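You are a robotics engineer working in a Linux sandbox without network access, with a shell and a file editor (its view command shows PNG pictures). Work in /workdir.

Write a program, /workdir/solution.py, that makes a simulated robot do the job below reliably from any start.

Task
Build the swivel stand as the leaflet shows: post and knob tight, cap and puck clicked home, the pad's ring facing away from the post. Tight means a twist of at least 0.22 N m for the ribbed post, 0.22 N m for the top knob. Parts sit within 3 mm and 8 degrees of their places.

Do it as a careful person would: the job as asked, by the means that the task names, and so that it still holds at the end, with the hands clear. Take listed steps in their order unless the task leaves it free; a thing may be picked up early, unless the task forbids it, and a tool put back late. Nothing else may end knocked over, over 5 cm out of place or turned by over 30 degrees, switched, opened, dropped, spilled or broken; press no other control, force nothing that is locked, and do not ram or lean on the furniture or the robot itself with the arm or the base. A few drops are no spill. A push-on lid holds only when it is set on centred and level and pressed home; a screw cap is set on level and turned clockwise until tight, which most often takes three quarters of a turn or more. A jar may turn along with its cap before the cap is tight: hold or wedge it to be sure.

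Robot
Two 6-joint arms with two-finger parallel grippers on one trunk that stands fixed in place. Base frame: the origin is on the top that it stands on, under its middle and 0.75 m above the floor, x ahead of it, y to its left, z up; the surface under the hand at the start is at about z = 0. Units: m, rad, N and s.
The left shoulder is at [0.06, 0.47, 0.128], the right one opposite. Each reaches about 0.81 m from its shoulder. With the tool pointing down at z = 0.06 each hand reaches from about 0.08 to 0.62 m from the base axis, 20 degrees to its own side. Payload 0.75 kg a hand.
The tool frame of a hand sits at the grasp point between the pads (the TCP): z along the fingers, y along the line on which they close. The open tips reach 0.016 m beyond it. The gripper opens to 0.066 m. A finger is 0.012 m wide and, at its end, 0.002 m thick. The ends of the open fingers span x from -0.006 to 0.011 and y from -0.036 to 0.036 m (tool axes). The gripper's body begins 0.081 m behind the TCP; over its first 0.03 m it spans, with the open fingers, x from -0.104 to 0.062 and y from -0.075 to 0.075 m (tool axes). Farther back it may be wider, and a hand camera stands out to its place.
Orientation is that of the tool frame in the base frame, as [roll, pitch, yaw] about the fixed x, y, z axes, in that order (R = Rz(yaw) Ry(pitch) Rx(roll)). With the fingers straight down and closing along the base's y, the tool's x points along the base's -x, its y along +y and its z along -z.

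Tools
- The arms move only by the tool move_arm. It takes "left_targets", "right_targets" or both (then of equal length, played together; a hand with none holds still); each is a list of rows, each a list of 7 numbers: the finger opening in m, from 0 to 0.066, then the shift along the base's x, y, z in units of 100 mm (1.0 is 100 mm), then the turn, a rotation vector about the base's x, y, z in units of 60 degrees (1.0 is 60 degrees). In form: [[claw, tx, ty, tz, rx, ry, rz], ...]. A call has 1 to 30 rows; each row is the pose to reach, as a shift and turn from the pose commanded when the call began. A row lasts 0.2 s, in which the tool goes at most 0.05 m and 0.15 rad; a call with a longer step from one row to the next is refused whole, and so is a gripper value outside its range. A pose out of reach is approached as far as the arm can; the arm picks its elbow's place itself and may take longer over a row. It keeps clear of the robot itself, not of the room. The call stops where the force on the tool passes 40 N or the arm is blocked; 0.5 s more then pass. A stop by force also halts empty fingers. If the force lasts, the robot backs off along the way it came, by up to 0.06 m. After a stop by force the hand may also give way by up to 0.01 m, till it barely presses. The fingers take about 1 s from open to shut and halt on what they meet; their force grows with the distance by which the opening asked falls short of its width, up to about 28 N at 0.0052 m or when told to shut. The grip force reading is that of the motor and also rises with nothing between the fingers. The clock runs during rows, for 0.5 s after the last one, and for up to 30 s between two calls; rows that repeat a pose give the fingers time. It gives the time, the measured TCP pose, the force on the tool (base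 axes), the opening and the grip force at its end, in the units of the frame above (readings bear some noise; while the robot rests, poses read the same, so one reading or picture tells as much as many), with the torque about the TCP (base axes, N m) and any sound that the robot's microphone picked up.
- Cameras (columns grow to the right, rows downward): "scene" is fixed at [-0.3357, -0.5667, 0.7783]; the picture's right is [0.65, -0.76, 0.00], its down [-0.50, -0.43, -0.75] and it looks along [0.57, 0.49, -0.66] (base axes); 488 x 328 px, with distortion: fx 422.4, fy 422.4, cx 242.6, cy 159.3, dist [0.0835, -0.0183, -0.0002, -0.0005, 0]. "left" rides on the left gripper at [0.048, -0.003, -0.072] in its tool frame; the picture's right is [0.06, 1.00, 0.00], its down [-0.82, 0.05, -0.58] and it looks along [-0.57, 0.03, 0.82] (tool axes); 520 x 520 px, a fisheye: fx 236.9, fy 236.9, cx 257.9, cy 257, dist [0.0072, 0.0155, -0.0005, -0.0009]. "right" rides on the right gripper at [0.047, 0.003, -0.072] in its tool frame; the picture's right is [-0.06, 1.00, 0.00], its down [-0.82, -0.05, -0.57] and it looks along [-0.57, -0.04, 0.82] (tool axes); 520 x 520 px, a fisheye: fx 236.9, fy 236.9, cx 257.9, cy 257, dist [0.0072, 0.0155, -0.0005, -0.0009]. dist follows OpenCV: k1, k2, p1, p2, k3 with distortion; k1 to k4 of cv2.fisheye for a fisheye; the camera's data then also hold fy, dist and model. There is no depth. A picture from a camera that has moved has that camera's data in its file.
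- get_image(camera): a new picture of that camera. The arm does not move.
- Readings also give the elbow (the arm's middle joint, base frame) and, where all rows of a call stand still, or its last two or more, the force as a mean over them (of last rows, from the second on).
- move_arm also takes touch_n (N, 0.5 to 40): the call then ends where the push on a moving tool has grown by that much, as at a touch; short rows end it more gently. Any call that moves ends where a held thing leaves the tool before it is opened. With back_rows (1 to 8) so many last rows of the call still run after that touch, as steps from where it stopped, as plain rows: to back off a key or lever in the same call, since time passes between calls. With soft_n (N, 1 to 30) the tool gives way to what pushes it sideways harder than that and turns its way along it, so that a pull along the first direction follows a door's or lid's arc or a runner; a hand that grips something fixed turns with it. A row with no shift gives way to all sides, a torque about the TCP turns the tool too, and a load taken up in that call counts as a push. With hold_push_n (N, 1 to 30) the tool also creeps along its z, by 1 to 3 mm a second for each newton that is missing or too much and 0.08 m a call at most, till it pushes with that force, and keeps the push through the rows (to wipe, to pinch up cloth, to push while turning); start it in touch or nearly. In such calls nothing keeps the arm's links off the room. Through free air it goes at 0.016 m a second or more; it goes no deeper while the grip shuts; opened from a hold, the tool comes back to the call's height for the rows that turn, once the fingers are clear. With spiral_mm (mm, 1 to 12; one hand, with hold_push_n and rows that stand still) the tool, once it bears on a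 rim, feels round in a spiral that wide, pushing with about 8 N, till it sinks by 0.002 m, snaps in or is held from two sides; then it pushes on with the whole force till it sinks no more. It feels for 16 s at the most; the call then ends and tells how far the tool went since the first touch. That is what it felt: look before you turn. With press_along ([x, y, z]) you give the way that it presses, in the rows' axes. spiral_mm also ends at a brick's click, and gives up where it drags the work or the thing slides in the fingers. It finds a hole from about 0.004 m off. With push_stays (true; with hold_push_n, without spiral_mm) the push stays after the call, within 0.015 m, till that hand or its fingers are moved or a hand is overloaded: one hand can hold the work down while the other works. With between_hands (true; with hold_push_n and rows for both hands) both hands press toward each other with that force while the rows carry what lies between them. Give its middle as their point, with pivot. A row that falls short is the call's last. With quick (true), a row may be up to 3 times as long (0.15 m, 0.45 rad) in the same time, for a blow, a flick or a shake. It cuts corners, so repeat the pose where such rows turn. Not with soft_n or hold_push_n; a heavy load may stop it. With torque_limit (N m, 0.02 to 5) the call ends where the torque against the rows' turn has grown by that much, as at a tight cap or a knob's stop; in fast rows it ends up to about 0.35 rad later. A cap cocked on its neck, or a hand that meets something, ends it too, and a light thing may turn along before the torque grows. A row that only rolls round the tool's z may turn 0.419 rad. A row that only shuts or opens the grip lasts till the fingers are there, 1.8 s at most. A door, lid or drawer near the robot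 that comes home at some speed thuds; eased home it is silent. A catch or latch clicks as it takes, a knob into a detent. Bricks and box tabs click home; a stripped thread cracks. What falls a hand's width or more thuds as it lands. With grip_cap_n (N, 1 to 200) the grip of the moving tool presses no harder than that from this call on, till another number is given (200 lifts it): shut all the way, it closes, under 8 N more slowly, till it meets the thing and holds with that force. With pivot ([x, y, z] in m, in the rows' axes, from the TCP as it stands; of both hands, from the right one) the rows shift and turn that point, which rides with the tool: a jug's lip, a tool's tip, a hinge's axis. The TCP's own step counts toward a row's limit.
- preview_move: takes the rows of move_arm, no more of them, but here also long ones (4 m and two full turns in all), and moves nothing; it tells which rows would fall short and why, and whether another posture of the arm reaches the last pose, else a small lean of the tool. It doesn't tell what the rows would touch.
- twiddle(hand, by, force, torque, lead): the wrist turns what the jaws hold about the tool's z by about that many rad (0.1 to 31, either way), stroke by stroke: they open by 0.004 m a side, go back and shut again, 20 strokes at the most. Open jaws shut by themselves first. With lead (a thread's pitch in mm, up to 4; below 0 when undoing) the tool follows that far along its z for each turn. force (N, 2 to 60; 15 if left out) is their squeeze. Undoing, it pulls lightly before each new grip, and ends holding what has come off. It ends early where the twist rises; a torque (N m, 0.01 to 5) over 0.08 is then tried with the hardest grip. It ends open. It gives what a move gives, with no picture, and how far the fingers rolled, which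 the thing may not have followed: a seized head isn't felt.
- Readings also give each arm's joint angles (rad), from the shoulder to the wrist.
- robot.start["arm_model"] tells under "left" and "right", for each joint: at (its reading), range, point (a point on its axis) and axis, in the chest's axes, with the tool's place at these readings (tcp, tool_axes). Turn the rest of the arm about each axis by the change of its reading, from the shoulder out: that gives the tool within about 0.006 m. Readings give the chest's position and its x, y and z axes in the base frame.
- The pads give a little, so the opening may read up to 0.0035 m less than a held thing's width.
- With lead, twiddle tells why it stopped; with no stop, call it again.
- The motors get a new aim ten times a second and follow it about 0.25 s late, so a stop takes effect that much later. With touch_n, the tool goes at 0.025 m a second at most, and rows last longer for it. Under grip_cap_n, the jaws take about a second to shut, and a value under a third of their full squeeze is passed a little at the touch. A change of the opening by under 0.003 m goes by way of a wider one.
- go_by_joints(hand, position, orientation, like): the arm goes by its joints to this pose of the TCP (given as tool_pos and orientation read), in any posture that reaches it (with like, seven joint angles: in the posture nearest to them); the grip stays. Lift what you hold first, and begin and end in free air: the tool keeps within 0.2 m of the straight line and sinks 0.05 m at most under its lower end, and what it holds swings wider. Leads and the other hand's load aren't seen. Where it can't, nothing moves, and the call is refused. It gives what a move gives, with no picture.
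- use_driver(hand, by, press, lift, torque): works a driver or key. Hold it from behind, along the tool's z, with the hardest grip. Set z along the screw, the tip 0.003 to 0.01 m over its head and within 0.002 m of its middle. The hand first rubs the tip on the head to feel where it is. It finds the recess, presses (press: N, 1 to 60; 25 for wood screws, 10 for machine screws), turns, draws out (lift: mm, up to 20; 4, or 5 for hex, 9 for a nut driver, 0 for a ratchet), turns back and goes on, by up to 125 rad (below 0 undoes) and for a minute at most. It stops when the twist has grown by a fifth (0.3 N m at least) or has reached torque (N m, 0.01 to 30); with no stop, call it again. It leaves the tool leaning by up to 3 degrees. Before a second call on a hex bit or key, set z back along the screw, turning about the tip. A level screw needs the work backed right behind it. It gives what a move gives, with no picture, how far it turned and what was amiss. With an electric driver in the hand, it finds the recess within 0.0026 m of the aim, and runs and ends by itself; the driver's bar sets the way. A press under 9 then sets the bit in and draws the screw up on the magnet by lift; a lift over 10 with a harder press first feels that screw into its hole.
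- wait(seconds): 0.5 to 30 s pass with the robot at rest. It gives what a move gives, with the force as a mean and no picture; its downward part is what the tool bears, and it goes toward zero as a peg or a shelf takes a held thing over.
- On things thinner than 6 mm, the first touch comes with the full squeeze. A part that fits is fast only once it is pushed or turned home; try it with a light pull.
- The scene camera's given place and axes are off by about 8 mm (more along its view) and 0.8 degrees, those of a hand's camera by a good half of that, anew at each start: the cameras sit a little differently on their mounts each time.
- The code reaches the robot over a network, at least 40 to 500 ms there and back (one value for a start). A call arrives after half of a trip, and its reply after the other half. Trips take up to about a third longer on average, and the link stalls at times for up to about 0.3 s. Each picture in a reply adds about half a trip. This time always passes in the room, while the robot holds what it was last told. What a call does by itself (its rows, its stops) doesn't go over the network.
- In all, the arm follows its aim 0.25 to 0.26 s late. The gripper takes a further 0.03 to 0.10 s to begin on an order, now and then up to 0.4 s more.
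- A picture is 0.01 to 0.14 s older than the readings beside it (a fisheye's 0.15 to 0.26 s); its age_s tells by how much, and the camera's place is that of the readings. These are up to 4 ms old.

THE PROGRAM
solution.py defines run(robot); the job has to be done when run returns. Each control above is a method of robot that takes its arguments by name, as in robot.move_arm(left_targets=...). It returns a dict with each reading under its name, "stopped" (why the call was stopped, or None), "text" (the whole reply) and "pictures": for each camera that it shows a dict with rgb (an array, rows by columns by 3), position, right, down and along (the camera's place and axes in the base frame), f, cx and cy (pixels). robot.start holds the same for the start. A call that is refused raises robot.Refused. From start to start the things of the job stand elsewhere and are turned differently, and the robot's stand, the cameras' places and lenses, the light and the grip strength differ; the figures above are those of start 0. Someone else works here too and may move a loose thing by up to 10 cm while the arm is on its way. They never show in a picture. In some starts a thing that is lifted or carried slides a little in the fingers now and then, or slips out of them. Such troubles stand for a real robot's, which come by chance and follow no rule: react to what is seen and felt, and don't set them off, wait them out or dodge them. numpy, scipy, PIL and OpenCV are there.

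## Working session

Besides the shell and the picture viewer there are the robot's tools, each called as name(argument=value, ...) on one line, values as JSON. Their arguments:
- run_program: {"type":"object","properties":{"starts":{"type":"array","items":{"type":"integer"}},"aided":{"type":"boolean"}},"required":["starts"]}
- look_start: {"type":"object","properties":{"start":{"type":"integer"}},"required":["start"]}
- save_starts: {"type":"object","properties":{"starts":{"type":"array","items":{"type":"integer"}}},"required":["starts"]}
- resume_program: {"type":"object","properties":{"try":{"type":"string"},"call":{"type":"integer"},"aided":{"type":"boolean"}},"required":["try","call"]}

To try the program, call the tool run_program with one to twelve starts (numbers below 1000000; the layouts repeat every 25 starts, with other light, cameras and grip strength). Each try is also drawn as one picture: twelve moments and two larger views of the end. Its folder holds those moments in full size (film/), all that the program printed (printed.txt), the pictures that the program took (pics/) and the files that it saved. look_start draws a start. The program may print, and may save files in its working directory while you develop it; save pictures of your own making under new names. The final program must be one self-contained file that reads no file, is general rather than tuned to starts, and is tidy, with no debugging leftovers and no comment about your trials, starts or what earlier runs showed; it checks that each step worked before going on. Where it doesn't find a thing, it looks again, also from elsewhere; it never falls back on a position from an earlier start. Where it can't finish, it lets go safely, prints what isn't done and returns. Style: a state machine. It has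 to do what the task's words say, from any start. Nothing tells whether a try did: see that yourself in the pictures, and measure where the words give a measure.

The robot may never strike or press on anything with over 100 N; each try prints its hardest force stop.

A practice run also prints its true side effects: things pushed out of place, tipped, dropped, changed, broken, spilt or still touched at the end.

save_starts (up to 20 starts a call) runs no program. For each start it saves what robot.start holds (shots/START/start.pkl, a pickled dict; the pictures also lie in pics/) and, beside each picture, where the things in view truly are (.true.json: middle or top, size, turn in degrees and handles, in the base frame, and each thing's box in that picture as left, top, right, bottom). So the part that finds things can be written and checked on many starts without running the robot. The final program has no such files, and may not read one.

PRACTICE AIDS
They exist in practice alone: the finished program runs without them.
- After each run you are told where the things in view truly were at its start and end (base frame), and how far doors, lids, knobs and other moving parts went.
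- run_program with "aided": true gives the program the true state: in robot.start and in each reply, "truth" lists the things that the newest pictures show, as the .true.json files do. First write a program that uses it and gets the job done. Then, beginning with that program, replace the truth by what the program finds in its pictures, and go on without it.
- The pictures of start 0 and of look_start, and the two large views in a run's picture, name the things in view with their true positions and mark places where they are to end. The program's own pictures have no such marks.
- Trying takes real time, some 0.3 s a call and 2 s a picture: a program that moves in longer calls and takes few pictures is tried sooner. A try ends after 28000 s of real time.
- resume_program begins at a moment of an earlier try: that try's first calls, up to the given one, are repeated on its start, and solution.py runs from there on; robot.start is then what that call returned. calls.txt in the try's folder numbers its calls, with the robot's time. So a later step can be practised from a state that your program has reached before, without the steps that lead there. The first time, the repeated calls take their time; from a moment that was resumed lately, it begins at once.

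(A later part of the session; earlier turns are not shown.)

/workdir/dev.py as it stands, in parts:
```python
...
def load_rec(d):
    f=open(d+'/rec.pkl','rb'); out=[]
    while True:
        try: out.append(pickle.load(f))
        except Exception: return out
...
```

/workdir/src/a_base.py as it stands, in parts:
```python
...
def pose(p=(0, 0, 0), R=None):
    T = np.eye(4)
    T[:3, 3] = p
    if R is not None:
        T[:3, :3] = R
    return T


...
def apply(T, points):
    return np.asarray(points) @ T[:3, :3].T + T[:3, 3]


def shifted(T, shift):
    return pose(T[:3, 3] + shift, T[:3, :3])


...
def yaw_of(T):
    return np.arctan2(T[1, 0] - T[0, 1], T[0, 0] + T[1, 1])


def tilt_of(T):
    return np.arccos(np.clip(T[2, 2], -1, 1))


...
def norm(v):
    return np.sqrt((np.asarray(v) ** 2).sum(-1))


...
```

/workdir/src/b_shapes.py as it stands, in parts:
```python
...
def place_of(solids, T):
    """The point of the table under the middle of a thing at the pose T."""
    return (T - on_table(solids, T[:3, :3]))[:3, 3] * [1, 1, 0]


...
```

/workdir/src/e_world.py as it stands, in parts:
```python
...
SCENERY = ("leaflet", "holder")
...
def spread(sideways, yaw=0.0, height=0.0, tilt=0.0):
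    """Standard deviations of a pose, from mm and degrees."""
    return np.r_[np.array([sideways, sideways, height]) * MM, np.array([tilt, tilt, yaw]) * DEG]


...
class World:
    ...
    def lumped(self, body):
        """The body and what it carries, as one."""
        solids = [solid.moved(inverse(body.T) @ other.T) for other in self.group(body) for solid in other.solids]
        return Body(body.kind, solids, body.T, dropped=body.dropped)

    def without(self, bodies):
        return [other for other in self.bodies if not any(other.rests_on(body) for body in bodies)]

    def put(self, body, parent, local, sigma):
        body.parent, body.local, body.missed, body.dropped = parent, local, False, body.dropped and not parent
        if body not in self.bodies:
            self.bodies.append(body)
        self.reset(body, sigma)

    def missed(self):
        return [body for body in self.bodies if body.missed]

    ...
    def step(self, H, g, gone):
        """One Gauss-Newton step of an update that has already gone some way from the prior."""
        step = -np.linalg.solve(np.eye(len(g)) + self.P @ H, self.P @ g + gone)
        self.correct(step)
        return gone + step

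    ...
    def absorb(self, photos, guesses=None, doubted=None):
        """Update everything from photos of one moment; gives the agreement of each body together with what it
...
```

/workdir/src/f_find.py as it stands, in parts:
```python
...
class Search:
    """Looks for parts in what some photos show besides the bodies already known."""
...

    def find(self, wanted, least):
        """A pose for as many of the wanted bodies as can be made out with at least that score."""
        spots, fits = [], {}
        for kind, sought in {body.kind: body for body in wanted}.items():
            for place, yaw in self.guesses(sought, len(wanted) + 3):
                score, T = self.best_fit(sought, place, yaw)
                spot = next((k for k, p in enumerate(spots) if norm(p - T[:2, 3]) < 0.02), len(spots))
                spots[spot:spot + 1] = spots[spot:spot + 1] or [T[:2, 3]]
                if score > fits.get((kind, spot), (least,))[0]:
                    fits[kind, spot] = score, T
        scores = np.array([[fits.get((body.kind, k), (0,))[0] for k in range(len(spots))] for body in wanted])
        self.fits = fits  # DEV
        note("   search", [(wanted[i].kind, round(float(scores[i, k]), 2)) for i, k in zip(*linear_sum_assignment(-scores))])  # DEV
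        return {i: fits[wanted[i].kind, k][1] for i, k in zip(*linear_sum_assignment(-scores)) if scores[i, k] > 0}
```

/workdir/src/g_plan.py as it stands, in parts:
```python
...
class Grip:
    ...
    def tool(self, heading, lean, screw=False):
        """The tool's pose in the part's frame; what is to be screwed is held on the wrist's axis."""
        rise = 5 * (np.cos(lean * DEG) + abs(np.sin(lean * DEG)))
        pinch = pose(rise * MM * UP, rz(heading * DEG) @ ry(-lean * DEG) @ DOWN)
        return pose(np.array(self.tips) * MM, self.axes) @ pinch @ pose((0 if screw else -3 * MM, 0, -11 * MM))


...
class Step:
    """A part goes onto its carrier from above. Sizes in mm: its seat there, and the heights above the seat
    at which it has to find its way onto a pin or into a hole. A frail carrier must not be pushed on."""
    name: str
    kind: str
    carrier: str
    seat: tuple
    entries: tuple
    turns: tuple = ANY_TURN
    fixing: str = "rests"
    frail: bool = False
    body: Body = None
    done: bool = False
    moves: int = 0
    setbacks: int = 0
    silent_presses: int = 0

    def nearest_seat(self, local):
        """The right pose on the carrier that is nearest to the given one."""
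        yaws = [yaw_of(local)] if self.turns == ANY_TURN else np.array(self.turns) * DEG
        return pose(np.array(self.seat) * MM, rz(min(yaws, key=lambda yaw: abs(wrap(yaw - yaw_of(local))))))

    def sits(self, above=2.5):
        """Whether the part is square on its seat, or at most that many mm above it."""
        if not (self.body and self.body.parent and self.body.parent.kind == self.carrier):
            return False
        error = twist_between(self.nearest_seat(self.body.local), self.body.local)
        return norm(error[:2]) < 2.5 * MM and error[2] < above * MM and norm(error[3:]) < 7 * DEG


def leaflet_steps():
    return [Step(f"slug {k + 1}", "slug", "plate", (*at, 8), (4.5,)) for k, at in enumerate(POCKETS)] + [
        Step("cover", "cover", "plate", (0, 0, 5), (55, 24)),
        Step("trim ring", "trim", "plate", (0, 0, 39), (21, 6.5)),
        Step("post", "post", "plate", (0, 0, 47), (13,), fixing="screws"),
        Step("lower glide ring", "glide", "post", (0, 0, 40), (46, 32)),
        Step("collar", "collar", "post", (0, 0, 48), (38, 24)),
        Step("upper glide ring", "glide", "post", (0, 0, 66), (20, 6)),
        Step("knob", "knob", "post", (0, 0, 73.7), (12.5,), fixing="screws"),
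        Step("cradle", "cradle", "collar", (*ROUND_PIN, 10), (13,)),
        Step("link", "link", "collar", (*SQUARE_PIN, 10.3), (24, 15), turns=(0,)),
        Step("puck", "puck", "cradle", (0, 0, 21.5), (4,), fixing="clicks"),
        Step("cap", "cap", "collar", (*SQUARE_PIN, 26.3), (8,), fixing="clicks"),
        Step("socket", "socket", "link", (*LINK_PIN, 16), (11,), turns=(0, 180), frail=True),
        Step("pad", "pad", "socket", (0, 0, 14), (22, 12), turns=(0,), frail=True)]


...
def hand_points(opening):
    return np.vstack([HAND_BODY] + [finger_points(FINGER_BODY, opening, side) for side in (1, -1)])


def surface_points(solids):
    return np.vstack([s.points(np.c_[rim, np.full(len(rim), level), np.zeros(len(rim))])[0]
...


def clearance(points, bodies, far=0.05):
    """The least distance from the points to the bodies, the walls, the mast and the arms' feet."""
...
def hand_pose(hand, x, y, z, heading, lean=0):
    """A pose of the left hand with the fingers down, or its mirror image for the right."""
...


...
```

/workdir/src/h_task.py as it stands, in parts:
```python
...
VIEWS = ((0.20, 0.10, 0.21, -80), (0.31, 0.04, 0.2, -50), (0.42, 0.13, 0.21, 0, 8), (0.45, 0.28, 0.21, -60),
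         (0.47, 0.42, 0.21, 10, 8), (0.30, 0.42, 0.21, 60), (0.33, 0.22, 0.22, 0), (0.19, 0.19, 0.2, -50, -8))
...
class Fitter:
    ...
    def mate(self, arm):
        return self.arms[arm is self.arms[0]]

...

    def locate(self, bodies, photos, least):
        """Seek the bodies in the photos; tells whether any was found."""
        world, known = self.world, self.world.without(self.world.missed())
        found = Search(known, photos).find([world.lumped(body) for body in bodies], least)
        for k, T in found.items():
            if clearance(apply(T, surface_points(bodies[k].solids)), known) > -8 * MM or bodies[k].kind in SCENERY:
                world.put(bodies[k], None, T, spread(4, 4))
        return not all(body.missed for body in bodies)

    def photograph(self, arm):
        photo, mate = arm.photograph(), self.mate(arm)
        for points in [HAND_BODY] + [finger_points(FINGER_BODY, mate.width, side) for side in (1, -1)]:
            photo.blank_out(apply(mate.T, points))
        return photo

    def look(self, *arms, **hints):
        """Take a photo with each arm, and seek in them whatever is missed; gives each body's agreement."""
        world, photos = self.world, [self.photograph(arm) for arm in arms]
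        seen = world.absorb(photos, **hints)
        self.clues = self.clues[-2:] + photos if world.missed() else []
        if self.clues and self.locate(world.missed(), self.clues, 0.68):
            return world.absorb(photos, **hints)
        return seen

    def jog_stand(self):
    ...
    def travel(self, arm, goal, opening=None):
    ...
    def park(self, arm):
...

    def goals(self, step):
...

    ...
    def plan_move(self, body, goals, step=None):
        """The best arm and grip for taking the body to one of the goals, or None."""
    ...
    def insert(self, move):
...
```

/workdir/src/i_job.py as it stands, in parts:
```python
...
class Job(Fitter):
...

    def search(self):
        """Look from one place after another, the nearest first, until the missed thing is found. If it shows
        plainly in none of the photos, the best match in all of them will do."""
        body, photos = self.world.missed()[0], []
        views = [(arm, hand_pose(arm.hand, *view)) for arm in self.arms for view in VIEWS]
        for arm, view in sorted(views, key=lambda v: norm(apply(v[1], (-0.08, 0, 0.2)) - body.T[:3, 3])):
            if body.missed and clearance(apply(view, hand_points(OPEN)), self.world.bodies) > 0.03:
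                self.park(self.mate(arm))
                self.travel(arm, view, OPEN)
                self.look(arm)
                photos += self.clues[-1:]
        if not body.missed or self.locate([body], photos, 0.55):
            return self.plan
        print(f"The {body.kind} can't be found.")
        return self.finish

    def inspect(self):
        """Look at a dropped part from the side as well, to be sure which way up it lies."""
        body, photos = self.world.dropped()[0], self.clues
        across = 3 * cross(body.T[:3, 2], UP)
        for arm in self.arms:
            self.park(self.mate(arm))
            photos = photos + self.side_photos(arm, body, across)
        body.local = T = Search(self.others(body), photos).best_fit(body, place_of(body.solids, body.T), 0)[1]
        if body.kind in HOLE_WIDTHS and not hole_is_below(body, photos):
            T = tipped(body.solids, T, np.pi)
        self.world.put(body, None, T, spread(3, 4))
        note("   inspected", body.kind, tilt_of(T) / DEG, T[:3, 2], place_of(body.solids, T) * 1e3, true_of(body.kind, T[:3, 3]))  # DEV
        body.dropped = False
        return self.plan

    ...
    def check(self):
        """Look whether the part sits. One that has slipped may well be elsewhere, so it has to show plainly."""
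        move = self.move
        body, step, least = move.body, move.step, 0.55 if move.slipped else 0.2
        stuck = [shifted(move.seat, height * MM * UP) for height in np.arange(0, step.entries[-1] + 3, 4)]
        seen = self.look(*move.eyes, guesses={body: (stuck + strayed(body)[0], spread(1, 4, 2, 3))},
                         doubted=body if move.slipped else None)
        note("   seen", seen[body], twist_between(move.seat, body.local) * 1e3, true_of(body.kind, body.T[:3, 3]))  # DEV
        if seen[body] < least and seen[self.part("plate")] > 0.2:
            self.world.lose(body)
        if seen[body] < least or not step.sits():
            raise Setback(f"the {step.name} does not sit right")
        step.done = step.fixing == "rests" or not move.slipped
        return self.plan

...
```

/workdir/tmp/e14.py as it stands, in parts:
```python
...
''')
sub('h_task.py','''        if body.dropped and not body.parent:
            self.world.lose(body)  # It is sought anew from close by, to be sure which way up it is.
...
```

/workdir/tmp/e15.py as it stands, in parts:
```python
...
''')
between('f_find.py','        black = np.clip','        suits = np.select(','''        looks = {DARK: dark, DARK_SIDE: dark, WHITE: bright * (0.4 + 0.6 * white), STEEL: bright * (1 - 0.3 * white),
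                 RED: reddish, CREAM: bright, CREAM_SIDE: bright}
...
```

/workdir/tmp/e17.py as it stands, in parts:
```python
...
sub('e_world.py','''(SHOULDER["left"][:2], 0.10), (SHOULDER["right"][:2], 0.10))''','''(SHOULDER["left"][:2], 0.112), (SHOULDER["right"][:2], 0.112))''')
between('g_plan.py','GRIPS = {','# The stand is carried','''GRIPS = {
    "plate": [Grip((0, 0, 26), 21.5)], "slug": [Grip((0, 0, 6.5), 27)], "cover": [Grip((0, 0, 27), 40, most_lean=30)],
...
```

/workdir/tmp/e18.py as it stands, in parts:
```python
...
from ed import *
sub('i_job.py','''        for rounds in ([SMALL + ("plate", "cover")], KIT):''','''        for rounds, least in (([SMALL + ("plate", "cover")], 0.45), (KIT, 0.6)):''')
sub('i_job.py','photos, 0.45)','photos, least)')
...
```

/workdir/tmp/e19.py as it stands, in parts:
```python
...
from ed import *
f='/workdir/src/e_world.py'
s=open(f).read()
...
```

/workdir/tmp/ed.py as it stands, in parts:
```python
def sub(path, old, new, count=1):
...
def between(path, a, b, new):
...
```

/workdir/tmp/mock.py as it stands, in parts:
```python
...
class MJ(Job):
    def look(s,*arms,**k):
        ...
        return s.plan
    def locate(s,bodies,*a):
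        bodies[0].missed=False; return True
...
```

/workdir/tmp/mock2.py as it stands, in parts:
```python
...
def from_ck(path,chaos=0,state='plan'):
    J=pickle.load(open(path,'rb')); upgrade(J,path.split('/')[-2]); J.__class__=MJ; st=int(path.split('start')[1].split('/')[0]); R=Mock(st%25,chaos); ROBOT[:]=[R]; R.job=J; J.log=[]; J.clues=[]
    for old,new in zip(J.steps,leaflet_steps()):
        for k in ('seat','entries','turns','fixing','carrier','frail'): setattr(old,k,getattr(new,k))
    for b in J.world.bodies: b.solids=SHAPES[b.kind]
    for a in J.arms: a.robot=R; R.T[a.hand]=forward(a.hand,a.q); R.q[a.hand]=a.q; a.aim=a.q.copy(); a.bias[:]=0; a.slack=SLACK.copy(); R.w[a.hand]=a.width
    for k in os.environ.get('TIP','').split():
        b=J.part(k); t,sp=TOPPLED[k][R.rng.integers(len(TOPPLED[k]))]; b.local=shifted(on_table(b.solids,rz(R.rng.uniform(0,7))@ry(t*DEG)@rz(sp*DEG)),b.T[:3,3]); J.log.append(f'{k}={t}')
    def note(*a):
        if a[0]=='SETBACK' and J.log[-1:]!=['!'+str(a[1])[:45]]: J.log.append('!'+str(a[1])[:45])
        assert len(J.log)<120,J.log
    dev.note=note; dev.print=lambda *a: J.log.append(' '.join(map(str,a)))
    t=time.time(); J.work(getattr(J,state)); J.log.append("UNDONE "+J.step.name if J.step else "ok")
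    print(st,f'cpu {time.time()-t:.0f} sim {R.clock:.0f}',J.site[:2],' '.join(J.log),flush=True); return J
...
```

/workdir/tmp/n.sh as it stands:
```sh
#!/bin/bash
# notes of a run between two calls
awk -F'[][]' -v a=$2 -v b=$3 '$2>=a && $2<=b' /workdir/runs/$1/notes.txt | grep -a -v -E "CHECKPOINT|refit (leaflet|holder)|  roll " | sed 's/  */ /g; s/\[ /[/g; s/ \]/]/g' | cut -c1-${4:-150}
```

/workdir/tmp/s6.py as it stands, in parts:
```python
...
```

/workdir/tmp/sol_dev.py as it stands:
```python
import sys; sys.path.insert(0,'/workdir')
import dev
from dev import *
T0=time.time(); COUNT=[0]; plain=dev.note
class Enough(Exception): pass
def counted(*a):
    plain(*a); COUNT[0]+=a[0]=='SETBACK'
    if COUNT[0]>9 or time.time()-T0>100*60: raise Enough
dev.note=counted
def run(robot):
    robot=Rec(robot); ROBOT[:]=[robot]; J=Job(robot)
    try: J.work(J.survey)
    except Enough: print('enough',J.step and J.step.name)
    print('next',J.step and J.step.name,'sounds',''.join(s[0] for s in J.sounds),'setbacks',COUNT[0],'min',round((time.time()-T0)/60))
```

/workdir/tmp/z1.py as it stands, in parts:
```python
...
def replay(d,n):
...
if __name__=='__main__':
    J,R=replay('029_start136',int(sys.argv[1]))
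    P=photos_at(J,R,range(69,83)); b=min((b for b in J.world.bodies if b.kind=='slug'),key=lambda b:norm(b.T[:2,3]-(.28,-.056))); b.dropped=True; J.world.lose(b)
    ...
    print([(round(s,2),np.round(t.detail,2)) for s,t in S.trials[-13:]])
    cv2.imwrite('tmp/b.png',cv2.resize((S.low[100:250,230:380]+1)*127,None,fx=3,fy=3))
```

View /workdir/tmp/a.png

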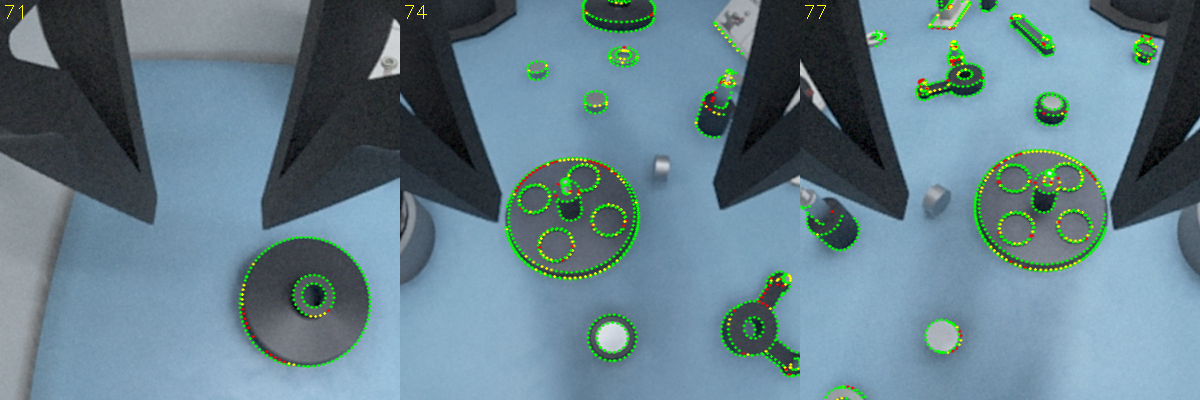

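```bash
cd /workdir && export OPENBLAS_NUM_THREADS=1; cat > tmp/z2.py <<'EOF'
from z1 import *
J,R=replay('029_start136',72); dev.note=lambda *a: None
old=Search.find
def find(s,w,least):
    out=old(s,w,0.3); print(len(s.photos),[(k[1],round(float(v[0]),2),(v[1][:2,3]*1e3).round()) for k,v in s.fits.items()]); global S; S=s
    return {}
Search.find=find
J.search(); cv2.imwrite('tmp/b.png',cv2.resize(np.hstack([S.low[100:250,230:380],S.high[100:250,230:380]])*127+127,None,fx=3,fy=3).astype(np.uint8))
EOF
PYTHONPATH=tmp python tmp/z2.py; sed -n 1,140p src/c_vision.py
```

```text
# ---------------------------------------------------------------- hand cameras

# Corners of a finger's outline in the tool frame, for the finger at +y with the gripper shut.
FINGER = np.array([[19.58, 27.51, -41.62], [8.69, 0.2, 16.09], [-1.31, -0.14, 15.26], [-30.49, 8.08, -63.94],
                   [-18.64, 7.22, -45.38], [-20.05, 8.39, -74.71]]) * MM
FINGER_EDGES = ((0, 1, 0.4, 0.95, 16), (1, 2, 0.15, 0.85, 6), (2, 3, 0.03, 0.85, 20), (4, 5, 0.5, 0.85, 6))
FINGER_COVER = np.array([[11.5, -1.5, 18], [-2, -1.7, 16], [-30, 6, -64], [-20, 6, -75], [20, 80, -75],
                         [33, 80, -38], [25, 19, -33]]) * MM


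@dataclass(eq=False)
class Body:
    """A rigid thing: its solids, and its pose on its parent (the table, another body or an arm)."""
    kind: str
    solids: list
    local: np.ndarray
    parent: object = None
    slot: slice = None
    missed: bool = False
    dropped: bool = False

    def rests_on(self, other):
        """Whether it is the other body or is carried by it."""
        return self is other or isinstance(self.parent, Body) and self.parent.rests_on(other)

    @property
    def T(self):
        return self.parent.T @ self.local if self.parent else self.local

    @cached_property
    def corners(self):
        return corners(self.solids)

    def effect(self):
        return adjoint(self.T)

    def correct(self, step):
        self.local = self.local @ pose(step[:3], turn(step[3:]))


class Lens:
    """A fisheye lens."""

    def __init__(self, picture):
        self.f, self.centre = picture["f"], np.array([picture["cx"], picture["cy"]])
        self.angle = np.linspace(0, 2.0, 801)
        self.radius = self.f * self.angle * np.polyval([*picture["dist"][::-1], 1], self.angle ** 2)

    def project(self, points):
        off_axis = np.maximum(norm(points[..., :2]), 1e-12)
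        radius = np.interp(np.arctan2(off_axis, points[..., 2]), self.angle, self.radius)
        return self.centre + points[..., :2] * (radius / off_axis)[..., None]

    def rays(self, pixels):
        offset = pixels - self.centre
        angle = np.interp(norm(offset), self.radius, self.angle)[..., None]
        return np.concatenate([unit(offset) * np.sin(angle), np.cos(angle)], -1)


def sample(image, pixels, how=cv2.INTER_LINEAR):
    """The image's values at pixels of any array shape."""
    flat = pixels.reshape(-1, 2).astype(np.float32)
    grid = np.zeros((len(flat) // 256 + 1, 256, 2), np.float32)
    grid.reshape(-1, 2)[:len(flat)] = flat
    values = cv2.remap(image, grid, None, how).reshape(-1, *image.shape[2:])
    return values[:len(flat)].reshape(*pixels.shape[:-1], *image.shape[2:])


def finger_points(corners, opening, side):
    return (corners + [0, opening / 2, 0]) * [1, side, 1]


def find_mount(picture, given, opening):
    """The camera's true pose in the tool frame, from where the fingers' outlines lie in its picture."""
    lens, blue = Lens(picture), picture["rgb"][..., 2].astype(np.float32)
    points, tangents = [], []
    for side in (1, -1):
        corners = finger_points(FINGER, opening, side)
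        for a, b, first, last, count in FINGER_EDGES:
            points += [corners[a] + t * (corners[b] - corners[a]) for t in np.linspace(first, last, count)]
            tangents += [side * (corners[b] - corners[a])] * count
    points, tangents = np.array(points), np.array(tangents)

    def outline(twist, shift=0.0):
        return lens.project(apply(inverse(nudged(given, twist)), points + shift))

    twist, prior = np.zeros(6), np.diag(1 / np.repeat([4 * MM, 0.006], 3) ** 2)
    outward = unit(outline(twist, 1e-3 * tangents) - outline(twist))[:, ::-1] * [-1, 1]
    shifts = np.array(list(itertools.product(np.arange(-14, 15) * MM, repeat=3)))
    pixels, soft = outline(twist, -shifts[:, None]), cv2.GaussianBlur(np.minimum(blue, 120), (0, 0), 2)
    twist[:3] = shifts[(sample(soft, pixels + 3 * outward) - sample(soft, pixels - 3 * outward)).sum(1).argmax()]
    sharp = cv2.GaussianBlur(blue, (0, 0), 0.7)
    for reach in (10, 6, 3, 2):
        track = outline(twist)[:, None] + np.arange(-reach, reach + 0.01, 0.25)[:, None] * outward[:, None]
        slope = sample(sharp, track + 0.75 * outward[:, None]) - sample(sharp, track - 0.75 * outward[:, None])
        found = track[np.arange(len(track)), slope.argmax(1)]
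        for _ in range(6):
            errors = ((outline(twist) - found) * outward).sum(1) / 0.4
            J = np.array([((outline(twist + d) - outline(twist)) * outward).sum(1) / 0.4e-6 for d in np.eye(6) * 1e-6])
            weighted = J * (slope.max(1) > 20) / (1 + errors ** 2)
            twist = twist - np.linalg.solve(weighted @ J.T + prior, weighted @ errors + prior @ twist)
    return nudged(given, twist)


def free_view(lens, mount, opening, shape):
    """Which pixels of a hand's camera show the room and not the hand itself."""
    rows, columns = np.indices(shape)
    off_centre = np.hypot(columns - lens.centre[0], rows - lens.centre[1]) / lens.f
    free = ((off_centre < 1.135) & (rows < 445 - 0.0011 * (columns - lens.centre[0]) ** 2)).astype(np.uint8)
    free[:3] = free[:, :3] = free[:, -3:] = 0
    for side in (1, -1):
        corners = apply(inverse(mount), finger_points(FINGER_COVER, opening, side))
        outline = np.linspace(corners, np.roll(corners, -1, 0), 12, axis=1).reshape(-1, 3)
        cv2.fillPoly(free, [lens.project(outline).round().astype(np.int32)], 0)
    return free


def against_table(rgb, free):
    """Colours relative to that of the table, which is the bluest large thing in view whatever the colour cast.
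    Blue that is cut off by glare is restored from the green."""
    seen = rgb[::3, ::3][free[::3, ::3] > 0] + 1
    seen = seen[seen[:, 1] >= 0.45 * np.percentile(seen[:, 1], 90)]
    hue = seen[:, 1] / seen[:, 0]
    table = seen[hue >= 0.89 * np.percentile(hue, 88)]
    uncut = table[table[:, 2] <= max(245, table[:, 2].min())]
    restored = np.maximum(rgb[..., 2], rgb[..., 1] * np.median(uncut[:, 2] / uncut[:, 1]))
    rgb[..., 2] = np.where(rgb[..., 2] > 245, restored, rgb[..., 2])
    return rgb / (np.percentile(table[:, 1], 60) * np.median(uncut / uncut[:, 1:2], axis=0))


class Photo:
    """A hand camera's picture, in colours relative to the table's, and where it is free of the hands."""

    def __init__(self, rgb, arm):
        self.arm, self.q, self.lens = arm, arm.q, arm.lens
        self.rgb = rgb  # DEV
        self.free = free_view(arm.lens, arm.mount, arm.width, rgb.shape[:2])
        self.colour = cv2.GaussianBlur(against_table(rgb.astype(np.float32), self.free), (0, 0), 0.6)Traceback (most recent call last):
  File "/workdir/tmp/z2.py", line 1, in <module>
    from z1 import *
  File "/workdir/tmp/z1.py", line 2, in <module>
    import dev,sol_drop
  File "/workdir/dev.py", line 2, in <module>
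    for f in sorted(glob.glob('/workdir/src/*.py')): exec(compile(open(f).read(),f,'exec'))
                                                     ~~~~^^^^^^^^^^^^^^^^^^^^^^^^^^^^^^^^^^
  File "/workdir/src/a_base.py", line 6, in <module>
    import cv2
ModuleNotFoundError: No module named 'cv2'
```

```bash
cd /workdir && export OPENBLAS_NUM_THREADS=1; python tmp/z2.py 2>&1 | tail -20 | cut -c1-200; sed -n 140,295p src/c_vision.py
```

```text
3 [(0, 0.5, array([282.,  27.])), (1, 0.43, array([ 221., -264.]))]
3 [(0, 0.61, array([281.,  22.])), (1, 0.41, array([241., 130.])), (2, 0.39, array([187., 218.])), (3, 0.32, array([ 354., -136.]))]
3 [(0, 0.41, array([240., 136.])), (1, 0.37, array([176., 226.])), (2, 0.31, array([ 343., -202.])), (3, 0.64, array([294.,  18.]))]
3 [(0, 0.42, array([239., 136.])), (1, 0.66, array([281.,  21.])), (3, 0.38, array([187., 218.]))]
3 [(0, 0.6, array([295.,  20.])), (2, 0.39, array([247., 129.])), (3, 0.35, array([ 347., -198.]))]
3 [(0, 0.41, array([185., 222.])), (1, 0.66, array([282.,  21.])), (3, 0.35, array([245., 135.]))]
3 [(0, 0.43, array([185., 222.])), (1, 0.57, array([ 218., -567.])), (2, 0.32, array([ 360., -135.])), (3, 0.38, array([ 346., -206.]))]
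3 [(0, 0.37, array([187., 226.])), (1, 0.5, array([246., 138.])), (2, 0.58, array([ 218., -567.])), (3, 0.38, array([ 356., -137.]))]
3 [(0, 0.34, array([ 352., -135.])), (1, 0.58, array([ 218., -566.])), (3, 0.41, array([252., 135.]))]
3 [(0, 0.62, array([280.,  18.])), (1, 0.34, array([ 347., -129.])), (3, 0.39, array([240., 140.]))]
3 [(0, 0.38, array([ 355., -140.])), (2, 0.31, array([ 347., -364.])), (3, 0.35, array([ 493., -170.]))]
3 [(3, 0.34, array([ 337., -204.]))]
3 [(3, 0.4, array([ 278., -324.]))]
3 [(1, 0.43, array([ -3., 574.])), (2, 0.3, array([674., 327.]))]
3 [(0, 0.43, array([ -4., 587.])), (1, 0.6, array([ 177., -568.])), (2, 0.48, array([ 623., -568.])), (3, 0.41, array([ 281., -319.]))]
3 [(0, 0.42, array([ -3., 586.])), (1, 0.53, array([ 620., -563.])), (2, 0.48, array([ 324., -570.])), (3, 0.5, array([ 694., -570.]))]
16 [(1, 0.3, array([674., 324.])), (2, 0.38, array([173., 225.])), (3, 0.38, array([244., 141.]))]
The slug can't be found.
        self.colour = cv2.GaussianBlur(against_table(rgb.astype(np.float32), self.free), (0, 0), 0.6)

    @property
    def camera(self):
        return self.arm.true_pose(self.q) @ self.arm.mount

    @cached_property
    def clutter(self):
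        """How surely (0 to 1) each pixel shows something other than the bare table."""
        red, _, blue = cv2.split(self.colour)
        bare = ((red < 1.2 * blue) & (red > 0.7 * blue) & (blue > 0.6) & (self.free > 0)).astype(np.float32)
        weight = cv2.blur(bare, (61, 61))
        red, blue = (c * (weight + 0.02) / (cv2.blur(c * bare, (61, 61)) + 0.02) for c in (red, blue))
        return np.clip(np.maximum((red / (blue + 0.01) - 1.1) / 0.13, (0.56 - blue) / 0.14), 0, 1)

    def blank_out(self, points):
        """Leave out what a convex thing with these points covers."""
        sights = unit(apply(inverse(self.camera), points))
        pixels = self.lens.project(sights[sights[:, 2] > 0.1]).round().astype(np.int32)
        if len(pixels) > 2:
            outline = [cv2.convexHull(pixels)]
            cv2.polylines(cv2.fillPoly(self.free, outline, 0), outline, True, 0, 3)

    def shows(self, pixels):
        return sample(self.free, pixels, cv2.INTER_NEAREST) > 0

    def shows_plainly(self, bodies):
        points = np.vstack([apply(inverse(self.camera) @ body.T, body.corners) for body in bodies])
        return (self.shows(self.lens.project(points)) & (norm(points) < 0.45)).mean() > 0.6


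def cast(bodies, origin, rays):
    """Depth, paint and solid number of what each ray meets first among the bodies."""
    depth, paint, number = np.full(len(rays), np.inf), np.zeros(len(rays), int), np.zeros(len(rays), int)
    for k, (body, solid) in enumerate(((b, s) for b in bodies for s in b.solids), 1):
        T = body.T @ solid.frame
        middle = T[:3, 3] + T[:3, 2] * (solid.low + solid.high) / 2 - origin
        bound = solid.half @ solid.half + (solid.high - solid.low) ** 2 / 4
        near = np.flatnonzero((rays @ middle) ** 2 > middle @ middle - bound)
        if len(near):
            d, p = solid.cast((origin - T[:3, 3]) @ T[:3, :3], rays[near] @ T[:3, :3])
            if abs(body.T[2, 2]) < 0.6:
                p = 2 * solid.paint + 1 - p  # A body that lies has its sides lit and its ends in the shade.
            first = d < depth[near]
            depth[near[first]], paint[near[first]], number[near[first]] = d[first], p[first], k
    return depth, paint, number


@dataclass
class Edges:
    """Points of a body's outline, each with the plane through the camera in which it was seen."""
    points: np.ndarray
    planes: np.ndarray
    weights: np.ndarray
    expected: float
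    codes: np.ndarray = None  # DEV

    def errors(self, camera, T):
        """In pixels."""
        return (unit(apply(inverse(camera) @ T, self.points)) * self.planes).sum(1)

    def matched(self, camera, T, within):
        """The weight of the points within so many pixels; close up, where bevels show, more is allowed."""
        nearness = np.maximum(1, 0.15 / norm(apply(inverse(camera) @ T, self.points)))
        return self.weights @ (abs(self.errors(camera, T)) < within * nearness)

    def normal_equations(self, camera, T, scale):
        """Robust least squares for a twist of the body; scale is the error (pixels) still trusted."""
        levers = self.points @ T[:3, :3].T
        sights = levers + T[:3, 3] - camera[:3, 3]
        pull = self.planes @ camera[:3, :3].T / norm(sights)[:, None]
        errors = (sights * pull).sum(1)
        J = np.hstack([pull, cross(levers, pull)])
        weighted = J.T * (self.weights / (1 + (errors / scale) ** 2) ** 2 / max(scale, 0.8) ** 2)
        return weighted @ J, weighted @ errors

    def bias(self, camera, T, focal):
        """Covariance of the error in the pose that blur and glare cause, however many points there are."""
        points = apply(T, self.points)
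        sight, radius = points.mean(0) - camera[:3, 3], norm(points - points.mean(0)).mean() + MM
        pixel = norm(sight) / focal
        C = np.diag(np.repeat([0.2 * pixel, 0.3 * pixel / radius], 3) ** 2)
        C[:3, :3] += np.outer(sight, sight) * (0.4 * pixel / radius) ** 2
        return C


def agreement(views, bodies, within=1.0, least=10.0):
    """The share of the bodies' outline that was seen where it is expected; nan if too little is in view.
    Views are the edges found in each of some photos."""
    matched = [sum(edges[body].matched(photo.camera, body.T, within) for body in bodies) for photo, edges in views.items()]
    expected = np.array([sum(edges[body].expected for body in bodies) for edges in views.values()])
    if expected.sum() < least:
        return np.nan
    return np.sqrt(expected) @ (matched / np.maximum(expected, 6.0)) / (np.sqrt(expected).sum() + 1e-9)


def find_edges(photo, wanted, bodies, reach):
    """Look for the outlines of the wanted bodies up to reach pixels from where they are expected."""
    camera = photo.camera
    eye, lens, rows = camera[:3, 3], photo.lens, []
    codes = []  # DEV
    for k, body in enumerate(wanted):
        seen_from = inverse(camera) @ body.T
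        for solid in body.solids:
            local_eye = apply(inverse(body.T @ solid.frame), eye)
            for shape in filter(None, (solid, solid.hole)):
                marks = shape.marks(local_eye, 3.5 * norm(local_eye - UP * solid.high) / lens.f)
                places, tangents = shape.points(marks)
                rows.append(np.c_[places, apply(seen_from, places), tangents @ seen_from[:3, :3].T,
                                  np.full(len(marks), k)])
                codes.append(np.c_[marks, np.full((len(marks), 2), [body.solids.index(solid), shape is not solid])])  # DEV
    rows = np.vstack(rows)
    codes = np.vstack(codes)[photo.shows(lens.project(rows[:, 3:6]))]  # DEV
    rows = rows[photo.shows(lens.project(rows[:, 3:6]))]
    pixels = lens.project(rows[:, 3:6])
    along = unit(lens.project(rows[:, 3:6] + 1e-4 * rows[:, 6:9]) - pixels)
    across = along[:, ::-1] * [1, -1]

    flanks = lens.rays(np.vstack([pixels - 0.7 * across, pixels + 0.7 * across])) @ camera[:3, :3].T
    depth, paint, number = (a.reshape(2, -1) for a in cast(bodies, eye, flanks))
    distance = norm(rows[:, 3:6])
    keep = (paint[0] != paint[1]) & (depth.min(0) > distance * 0.96 - 2 * MM) & (depth.min(0) < distance + 4 * MM)
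    keep |= (number[0] != number[1]) & (abs(depth.min(0) - distance) < 2 * MM) & (depth.max(0) > distance + 1.5 * MM)
    shade = np.where(depth[0] < depth[1], -0.1, 0.1)[keep, None]
    rows, pixels, along, across, paint = rows[keep], pixels[keep], along[keep], across[keep], paint[:, keep]
    codes = codes[keep]  # DEV
    contrast = np.where((paint[0] == paint[1])[:, None], shade, COLOURS[paint[1]] - COLOURS[paint[0]])
    worth = np.clip(norm(contrast) / 0.8, 0.25, 1) * np.where(paint.sum(0) == STEEL_SIDE + TABLE, 0.3, 1)

    offsets = np.arange(-reach - 1, reach + 1.01, 0.5)
    track = pixels[:, None] + offsets[:, None] * across[:, None]
    profile = sum(sample(photo.colour, track + d * along[:, None], cv2.INTER_CUBIC) for d in (-1, 0, 1)) / 3
    slope = profile[:, 2:] - profile[:, :-2]
    strength = norm(slope)
    # A shadow may turn the contrast round within one paint, and leave only the hue to tell a thing from the table.
    either_way = 0.7 * np.equal(*(paint + 1) // 2)[:, None]
    hue = (np.sign(paint[1]) - np.sign(paint[0]))[:, None] * (slope @ (0.7, 0, -0.7))
    right_way = np.clip(2.5 * np.maximum((slope * unit(contrast)[:, None]).sum(2), hue) / (strength + 1e-9), either_way, 1)
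    before, at, after = strength[:, :-2], strength[:, 1:-1], strength[:, 2:]
    merit = (np.sqrt(at) * right_way[:, 1:-1] * np.exp(-0.7 * (offsets[2:-2] / reach) ** 2)
             * ((at >= before) & (at > after) & (at > 0.012) & photo.shows(track[:, 2:-2])))
    best = np.arange(len(rows)), merit.argmax(1)
    bend = np.minimum(before[best] - 2 * at[best] + after[best], -1e-9)
    offset = offsets[2:-2][best[1]] + np.clip(0.25 * (before[best] - after[best]) / bend, -0.5, 0.5)
    found = pixels + offset[:, None] * across
    planes = cross(lens.rays(found - along / 2), lens.rays(found + along / 2))
    planes /= (planes * lens.rays(found + across)).sum(1)[:, None]
    weights = worth * np.minimum(1, at[best] / (0.06 * worth + 0.01)) * (merit[best] > 0)

    edges = {}
    for k, body in enumerate(wanted):
        own = rows[:, 9] == k
        hit = own & (weights > 0)
        edges[body] = Edges(rows[hit, :3], planes[hit], weights[hit], worth[own].sum())
        edges[body].codes = codes[hit]  # DEV
    return edges
```

```bash
cd /workdir && export OPENBLAS_NUM_THREADS=1; cp -r src tmp/src_029; cat > tmp/e20.py <<'EOF'
import sys; sys.path.insert(0,'/workdir/tmp')
from ed import *
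between('h_task.py','    def locate(self','    def photograph(self','''    def locate(self, bodies, photos, least, per_metre=0.0):
        """Seek the bodies in the photos. A match counts less the farther it lies from the last known place;
        one that falls short is kept as a hunch."""
        world, known = self.world, self.world.without(self.world.missed())
        for k, (score, T) in Search(known, photos).find([world.lumped(body) for body in bodies]).items():
            body, score = bodies[k], score - per_metre * norm((T - bodies[k].T)[:2, 3])
            if clearance(apply(T, surface_points(body.solids)), known) > -8 * MM or body.kind in SCENERY:
                if score > least:
                    world.put(body, None, T, spread(4, 4))
                elif score > body.hunch[0]:
                    body.hunch = score, T

''')
sub('h_task.py','''        if self.clues and self.locate(world.missed(), self.clues, 0.68):
            return world.absorb(photos, **hints)
        return seen
''','''        missed = world.missed()
        self.clues = self.clues[-2:] + photos if missed else []
        if missed:
            self.locate(missed, self.clues, 0.65, 0.25)
        return seen if missed == world.missed() else world.absorb(photos, **hints)
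''')
sub('h_task.py','''        self.clues = self.clues[-2:] + photos if world.missed() else []
''','')
sub('c_vision.py','''    dropped: bool = False
''','''    dropped: bool = False
    hunch: tuple = NO_MATCH
''')
sub('c_vision.py','''

@dataclass(eq=False)
class Body:''','''NO_MATCH = (0.45, None)  # A match is a score and a pose.


@dataclass(eq=False)
class Body:''')
sub('e_world.py','''        body.parent, body.local, body.missed, body.dropped = parent, local, False, body.dropped and not parent
''','''        body.parent, body.local = parent, local
        body.missed, body.hunch, body.dropped = False, NO_MATCH, body.dropped and not parent
''')
sub('f_find.py','''    def find(self, wanted, least):
        """A pose for as many of the wanted bodies as can be made out with at least that score."""''','''    def find(self, wanted):
        """A match for as many of the wanted bodies as can be made out."""''')
sub('f_find.py','fits.get((kind, spot), (least,))[0]','fits.get((kind, spot), NO_MATCH)[0]')
sub('f_find.py','return {i: fits[wanted[i].kind, k][1] for','return {i: fits[wanted[i].kind, k] for')
between('i_job.py','    def search(self):','    def inspect(self):','''    def search(self):
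        """Look from one place after another, the nearest first, until the missed thing is found. If it shows
        plainly from none of them, the best hunch will do."""
        body = self.world.missed()[0]
        views = [(arm, hand_pose(arm.hand, *view)) for arm in self.arms for view in VIEWS]
        for arm, view in sorted(views, key=lambda v: norm(apply(v[1], (-0.08, 0, 0.2)) - body.T[:3, 3])):
            if body.missed and clearance(apply(view, hand_points(OPEN)), self.world.bodies) > 0.03:
                self.park(self.mate(arm))
                self.travel(arm, view, OPEN)
                self.look(arm)
        if body.hunch is not NO_MATCH:
            self.world.put(body, None, body.hunch[1], spread(4, 4))
        if body.missed:
            print(f"The {body.kind} can't be found.")
        return self.finish if body.missed else self.plan

''')
sub('i_job.py','''        stuck = [shifted(move.seat, height * MM * UP) for height in np.arange(0, step.entries[-1] + 3, 4)]
''','''        stuck = [move.seat @ pose(height * MM * UP, ry(sag * DEG))
                 for height in np.arange(0, step.entries[-1] + 3, 4) for sag in {0, step.sag}]
''')
sub('g_plan.py','''    frail: bool = False
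''','''    frail: bool = False
    sag: float = 0
''')
sub('g_plan.py','''A frail carrier must not be pushed on."""''','''A frail carrier must not be pushed on. A lopsided
    part that slips out too early hangs on its pin and sags by some degrees."""''')
sub('g_plan.py','(0, 0, 48), (38, 24))','(0, 0, 48), (38, 24), sag=22)')
sub('g_plan.py','(24, 15), turns=(0,))','(24, 15), turns=(0,), sag=-15)')
EOF
python tmp/e20.py; sed -i "s/'carrier','frail')/'carrier','frail','sag')/" dev.py tmp/mock2.py; sed -i 's/    def locate(s,bodies,\*a):/    def locate_old(s,bodies,*a):/' tmp/mock.py
cat > tmp/z3.py <<'EOF'
from z1 import *
for st in sys.argv[1:]:
    d='029_start'+st; L=[l for l in open(f'runs/{d}/notes.txt',errors='ignore') if 'CHECKPOINT fit' in l]; n=int(L[-1].split(']')[0][1:])
    J,R=replay(d,n); dev.checkpoint=lambda *a: None
    for old,new in zip(J.steps,leaflet_steps()): old.sag=new.sag
    dev.note=lambda *a: print(st,*a) if a[0].strip() in ('seen','refit') and a[1] not in ('leaflet','holder') else None
    state=J.fit
    while True:
        try: state=state()
        except Setback as e:
            if state==J.check: break
            state=J.recover
    b=J.move.body; print(b.missed,tilt_of(b.T)/DEG); m=J.plan_move(b,J.goals(J.step),J.step); print(m and (m.arm.hand,180-tilt_of(m.tool)/DEG,yaw_of(m.tool@pose(R=DOWN))/DEG))
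EOF
python tmp/z3.py 133 134 139 140 142 143 2>&1 | cut -c1-200
```

```text
133       refit collar 0.3863764645125662 0.838660260338348 [   0.49   -0.42   20.88 -121.98  370.24   34.97]
133    seen 0.8412092132086197 [   0.52   -0.41   20.82 -124.88  369.89   35.33] (None, None, None, None)
False 22.05260769402398
('right', np.float64(0.0), np.float64(95.0))
134       refit collar 0.3554851389997744 0.8697166837238729 [   0.19    0.02   21.   -353.95  195.25   35.03]
134    seen 0.8633343413282536 [   0.25    0.07   20.94 -354.04  195.64   35.23] (None, None, None, None)
False 23.180007461748797
('right', np.float64(0.0), np.float64(95.0))
139       refit collar 0.3394932927077682 0.8623773037626818 [   0.02   -0.11   20.28 -146.76  362.02  -44.  ]
139    seen 0.8289329437642802 [   0.08   -0.09   20.19 -148.34  361.77  -44.8 ] (None, None, None, None)
False 22.464120850525582
('left', np.float64(0.0), np.float64(-85.00000000000001))
140       refit collar 0.30797150188540834 0.8431579943694666 [   0.24   -0.45   20.54 -321.26  205.09   -9.36]
140    seen 0.857060337780711 [   0.37   -0.45   20.4  -320.79  205.98   -8.53] (None, None, None, None)
False 22.05594191144952
('right', np.float64(0.0), np.float64(95.0))
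142       refit collar 0.31455116215027945 0.8355985164512448 [  -0.19   -0.46   20.78 -259.85  279.72  -36.75]
142    seen 0.8336407762163053 [  -0.16   -0.31   20.65 -260.78  277.1   -37.44] (None, None, None, None)
False 21.90073498429387
('right', np.float64(0.0), np.float64(95.0))
143       refit link 0.49057545647219897 0.8344225259903955 [   0.56    0.07   13.76    6.04 -261.     -0.71]
143    seen 0.8215094988453766 [   0.64    0.02   13.63    6.8  -260.4    -1.52] (None, None, None, None)
False 15.199242494444688
('right', np.float64(10.000000000000028), np.float64(0.0))
```

```bash
cd /workdir && export OPENBLAS_NUM_THREADS=1; cat > tmp/z2.py <<'EOF'
from z1 import *
J,R=replay('029_start136',72); dev.note=lambda *a: None
b=J.world.missed()[0]; st=J.search(); print(R.n,st.__name__,b.T[:3,2],place_of(b.solids,b.T))
EOF
(python tmp/z2.py 2>&1 | tail -5; python tmp/mock2.py runs/023_start101; CHAOS=1 python tmp/mock2.py runs/023_start102 | cut -c1-600) > tmp/m1.txt 2>&1 & cat tmp/y4.py; time python tmp/y4.py runs/029_start133 runs/029_start136 runs/029_start142 2>&1 | cut -c1-250; wait; cat tmp/m1.txt
```

```text
import sys; sys.path.insert(0,'/workdir/tmp')
import s6,x7,dev
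from dev import *
from multiprocessing import Pool
G=np.array(eval(os.environ.get('G','1,1,1'))); plain=dev.against_table
dev.against_table=lambda rgb,free: plain(np.clip(rgb*G,0,255).astype('f'),free)
def run(d):
    N=[]; dev.note=lambda *a: N.append(a[1]) if 'search' in a[0] else None
    if os.path.exists(d+'/rec.pkl'): J,R,t=s6.survey(d); T=sum((r.get('truth') or [] for k,n,kw,r in R.L[:R.n+1]),[])
    else: J,R=x7.survey(d[5:]); T=[]
    B=truth_bodies(T); F=sorted(sum(N[2:],[]),key=lambda x:x[1])[:2]; D=[b for b in J.world.bodies if b.kind in('slug','puck')]
    bad=[b.kind+'?'*b.missed for b in J.world.bodies if b.missed or min([norm((b.T-c.T)[:2,3]) for c in B if c.kind==b.kind],default=0)>.015 and b.kind!='slug']
    w=sorted(((dimmest(b,J.world.bodies,J.overview),'s' if any(norm((b.T-c.T)[:2,3])<.02 for c in B) else 'P') for b in D),reverse=True)[:2]
    return f"{d[-3:]} {min(x[1] for x in N[1])} {' '.join(f'{k}{v}' for k,v in F)} {' '.join(f'{k}{v:.2f}' for v,k in w)} {bad or ''}"
if __name__=='__main__': print(' | '.join(Pool(2,maxtasksperchild=1).map(run,sys.argv[1:],1)))
133 0.74 slug0.85 collar0.86 P0.99 s0.54  | 136 0.83 cradle0.81 cap0.84 P0.98 s0.54  | 142 0.82 cradle0.87 puck0.88 P1.00 s0.49 
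87 plan [ 0.94 -0.33  0.  ] [ 0.29  0.02 -0.  ]
101 cpu 37 sim 999 [ 0.26 -0.02] puck>:l plate>:l slug:l slug:l slug:l slug:l cover:l trim:l post:l glide:r collar:r glide:r knob:r cradle:r20 link>:r link:r puck:l cap:r socket:r cap:r pad:r cap:r30 ok
102 cpu 47 sim 1287 [ 0.24 -0.01] glide>:r plate>:r slug:l slug:l slug:l slug:l cover:l20 trim:r post:l glide:r !the left arm stopped by chaos glide:r !the right arm stopped by chaos collar:r10 !the left arm stopped by chaos collar:r10 !the right arm stopped by chaos glide:r !the right arm stopped by chaos glide:r knob:r !the right arm stopped by chaos knob:l cradle:r20 link:r puck:r10 (blind) cap:r socket:r10 cap:r !the right arm stopped by chaos cap:r pad:r !the left arm stopped by chaos <plate moved> !the socket is not where it was !the pad can't be brought to its place as it i plate>:r pad
real	1m13.418s
user	1m24.578s
sys	0m1.451s
```

```bash
cd /workdir && tmp/n.sh 029_start135 900 906 220; tmp/n.sh 029_start137 80 100 170; tmp/n.sh 029_start143 350 365 170;  tmp/n.sh 029_start142 130 140 170; tmp/n.sh 029_start133 66 76 170
```

```text
[901] inspected slug 0.0 [0. 0. 1.] [388.52 -177.47 0.] ([0.378, -0.119, 0.007], [0.0, 0.014], 175.0, 0)
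[904] TEXT right hand out of reach, approached as far as the arm can: row 3 (row 3: the arm would meet the robot's body; short by 0.009 m and 0.017 rad)
[904] SETBACK the right arm fell short
[80] in hand 0.981 [1.3 -0.11 -1.43 3.48 -12.13 -0.09]
[82] watch [-123.86 -212.25 172.07] [1.54 -0.42 2.43 -0.32 0.76 2.26]
[84] look 0.876 0.866 [-1.55 1.22 67.38] err [0.3 0.3 1.4] tilt 0.4/1
[88] look 0.804 0.823 [0.22 -0.31 11.61] err [-0.9 0.8 1.6] tilt 0.5/0
[88] SETBACK the slug has shifted in the fingers
[353] pick post left lean 0.438 width 0.038 off [-0.53 -0.11 0.73 1.52 -7.49 5.29]
[355] in hand 0.732 [1.31 0.04 0.64 2.86 11.54 -0.28]
[357] watch [-98.84 -251.6 189.28] [1.2 -0.47 2.17 -0.03 1.04 -0.02]
[359] look 0.635 0.854 [-1.76 2.2 17.82] err [-1.8 3.2 0.8] tilt 4.0/0
[359] SETBACK the post has shifted in the fingers
[133] seen 0.728 [-0.09 -0.12 -0.03 -1.81 7.52 0.13] ([0.225, 0.002, 0.015], [0.008, 0.022], 65.0, 0)
[136] search [('slug', 0.81)]
[136] SETBACK the slug is not where it was
[69] set down err [3.6 2.1 0.] tilt 0.0/0
[72] SETBACK the plate is not where it was
```

```bash
cd /workdir && export OPENBLAS_NUM_THREADS=1; grep -a -c "out of reach" runs/02[39]_*/notes.txt | grep -v ":0"; cat > tmp/z4.py <<'EOF'
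from z1 import *
L=load_rec('runs/029_start135')
for n in (904,1057,1138):
    for k in (n-1,n):
        _,nm,kw,r=L[k]
        if nm=='move_arm': print(k,list(kw),len(list(kw.values())[0]),r['right_joint angles'],r['right_tool_pos'],r['left_tool_pos'])
    print([l for l in r['text'].split('\n') if 'reach' in l][0][:300]); print(np.array(kw['right_targets'])[[0,2,4,8,-1]])
EOF
python tmp/z4.py; grep -n "JOINT_M" src/a_base.py
```

```text
runs/029_start135/notes.txt:3
904 ['right_targets'] 7 [-0.85, -0.127, 0.0, 2.602, 0.707, 1.131, -2.536] [0.248, -0.506, 0.0455] [0.3153, 0.4766, 0.2472]
right hand out of reach, approached as far as the arm can: row 3 (row 3: the arm would meet the robot's body; short by 0.009 m and 0.017 rad)
122:JOINT_MIN = np.array([-2.9, -1.7, 0.42, -1.5, 0.4, -2.97])
123:JOINT_MAX = np.array([2.9, 1.17, 3.02, 1.5, 2.14, 2.97])Traceback (most recent call last):
  File "/workdir/tmp/z4.py", line 7, in <module>
    print([l for l in r['text'].split('\n') if 'reach' in l][0][:300]); print(np.array(kw['right_targets'])[[0,2,4,8,-1]])
                                                                              ~~~~~~~~~~~~~~~~~~~~~~~~~~~~~^^^^^^^^^^^^^^
IndexError: index 8 is out of bounds for axis 0 with size 7
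```

```bash
cd /workdir && cp tmp/sol_dev.py solution.py; df -h /workdir | tail -1
```

```text
/dev/vda        252G   20G   62G  24% /
```

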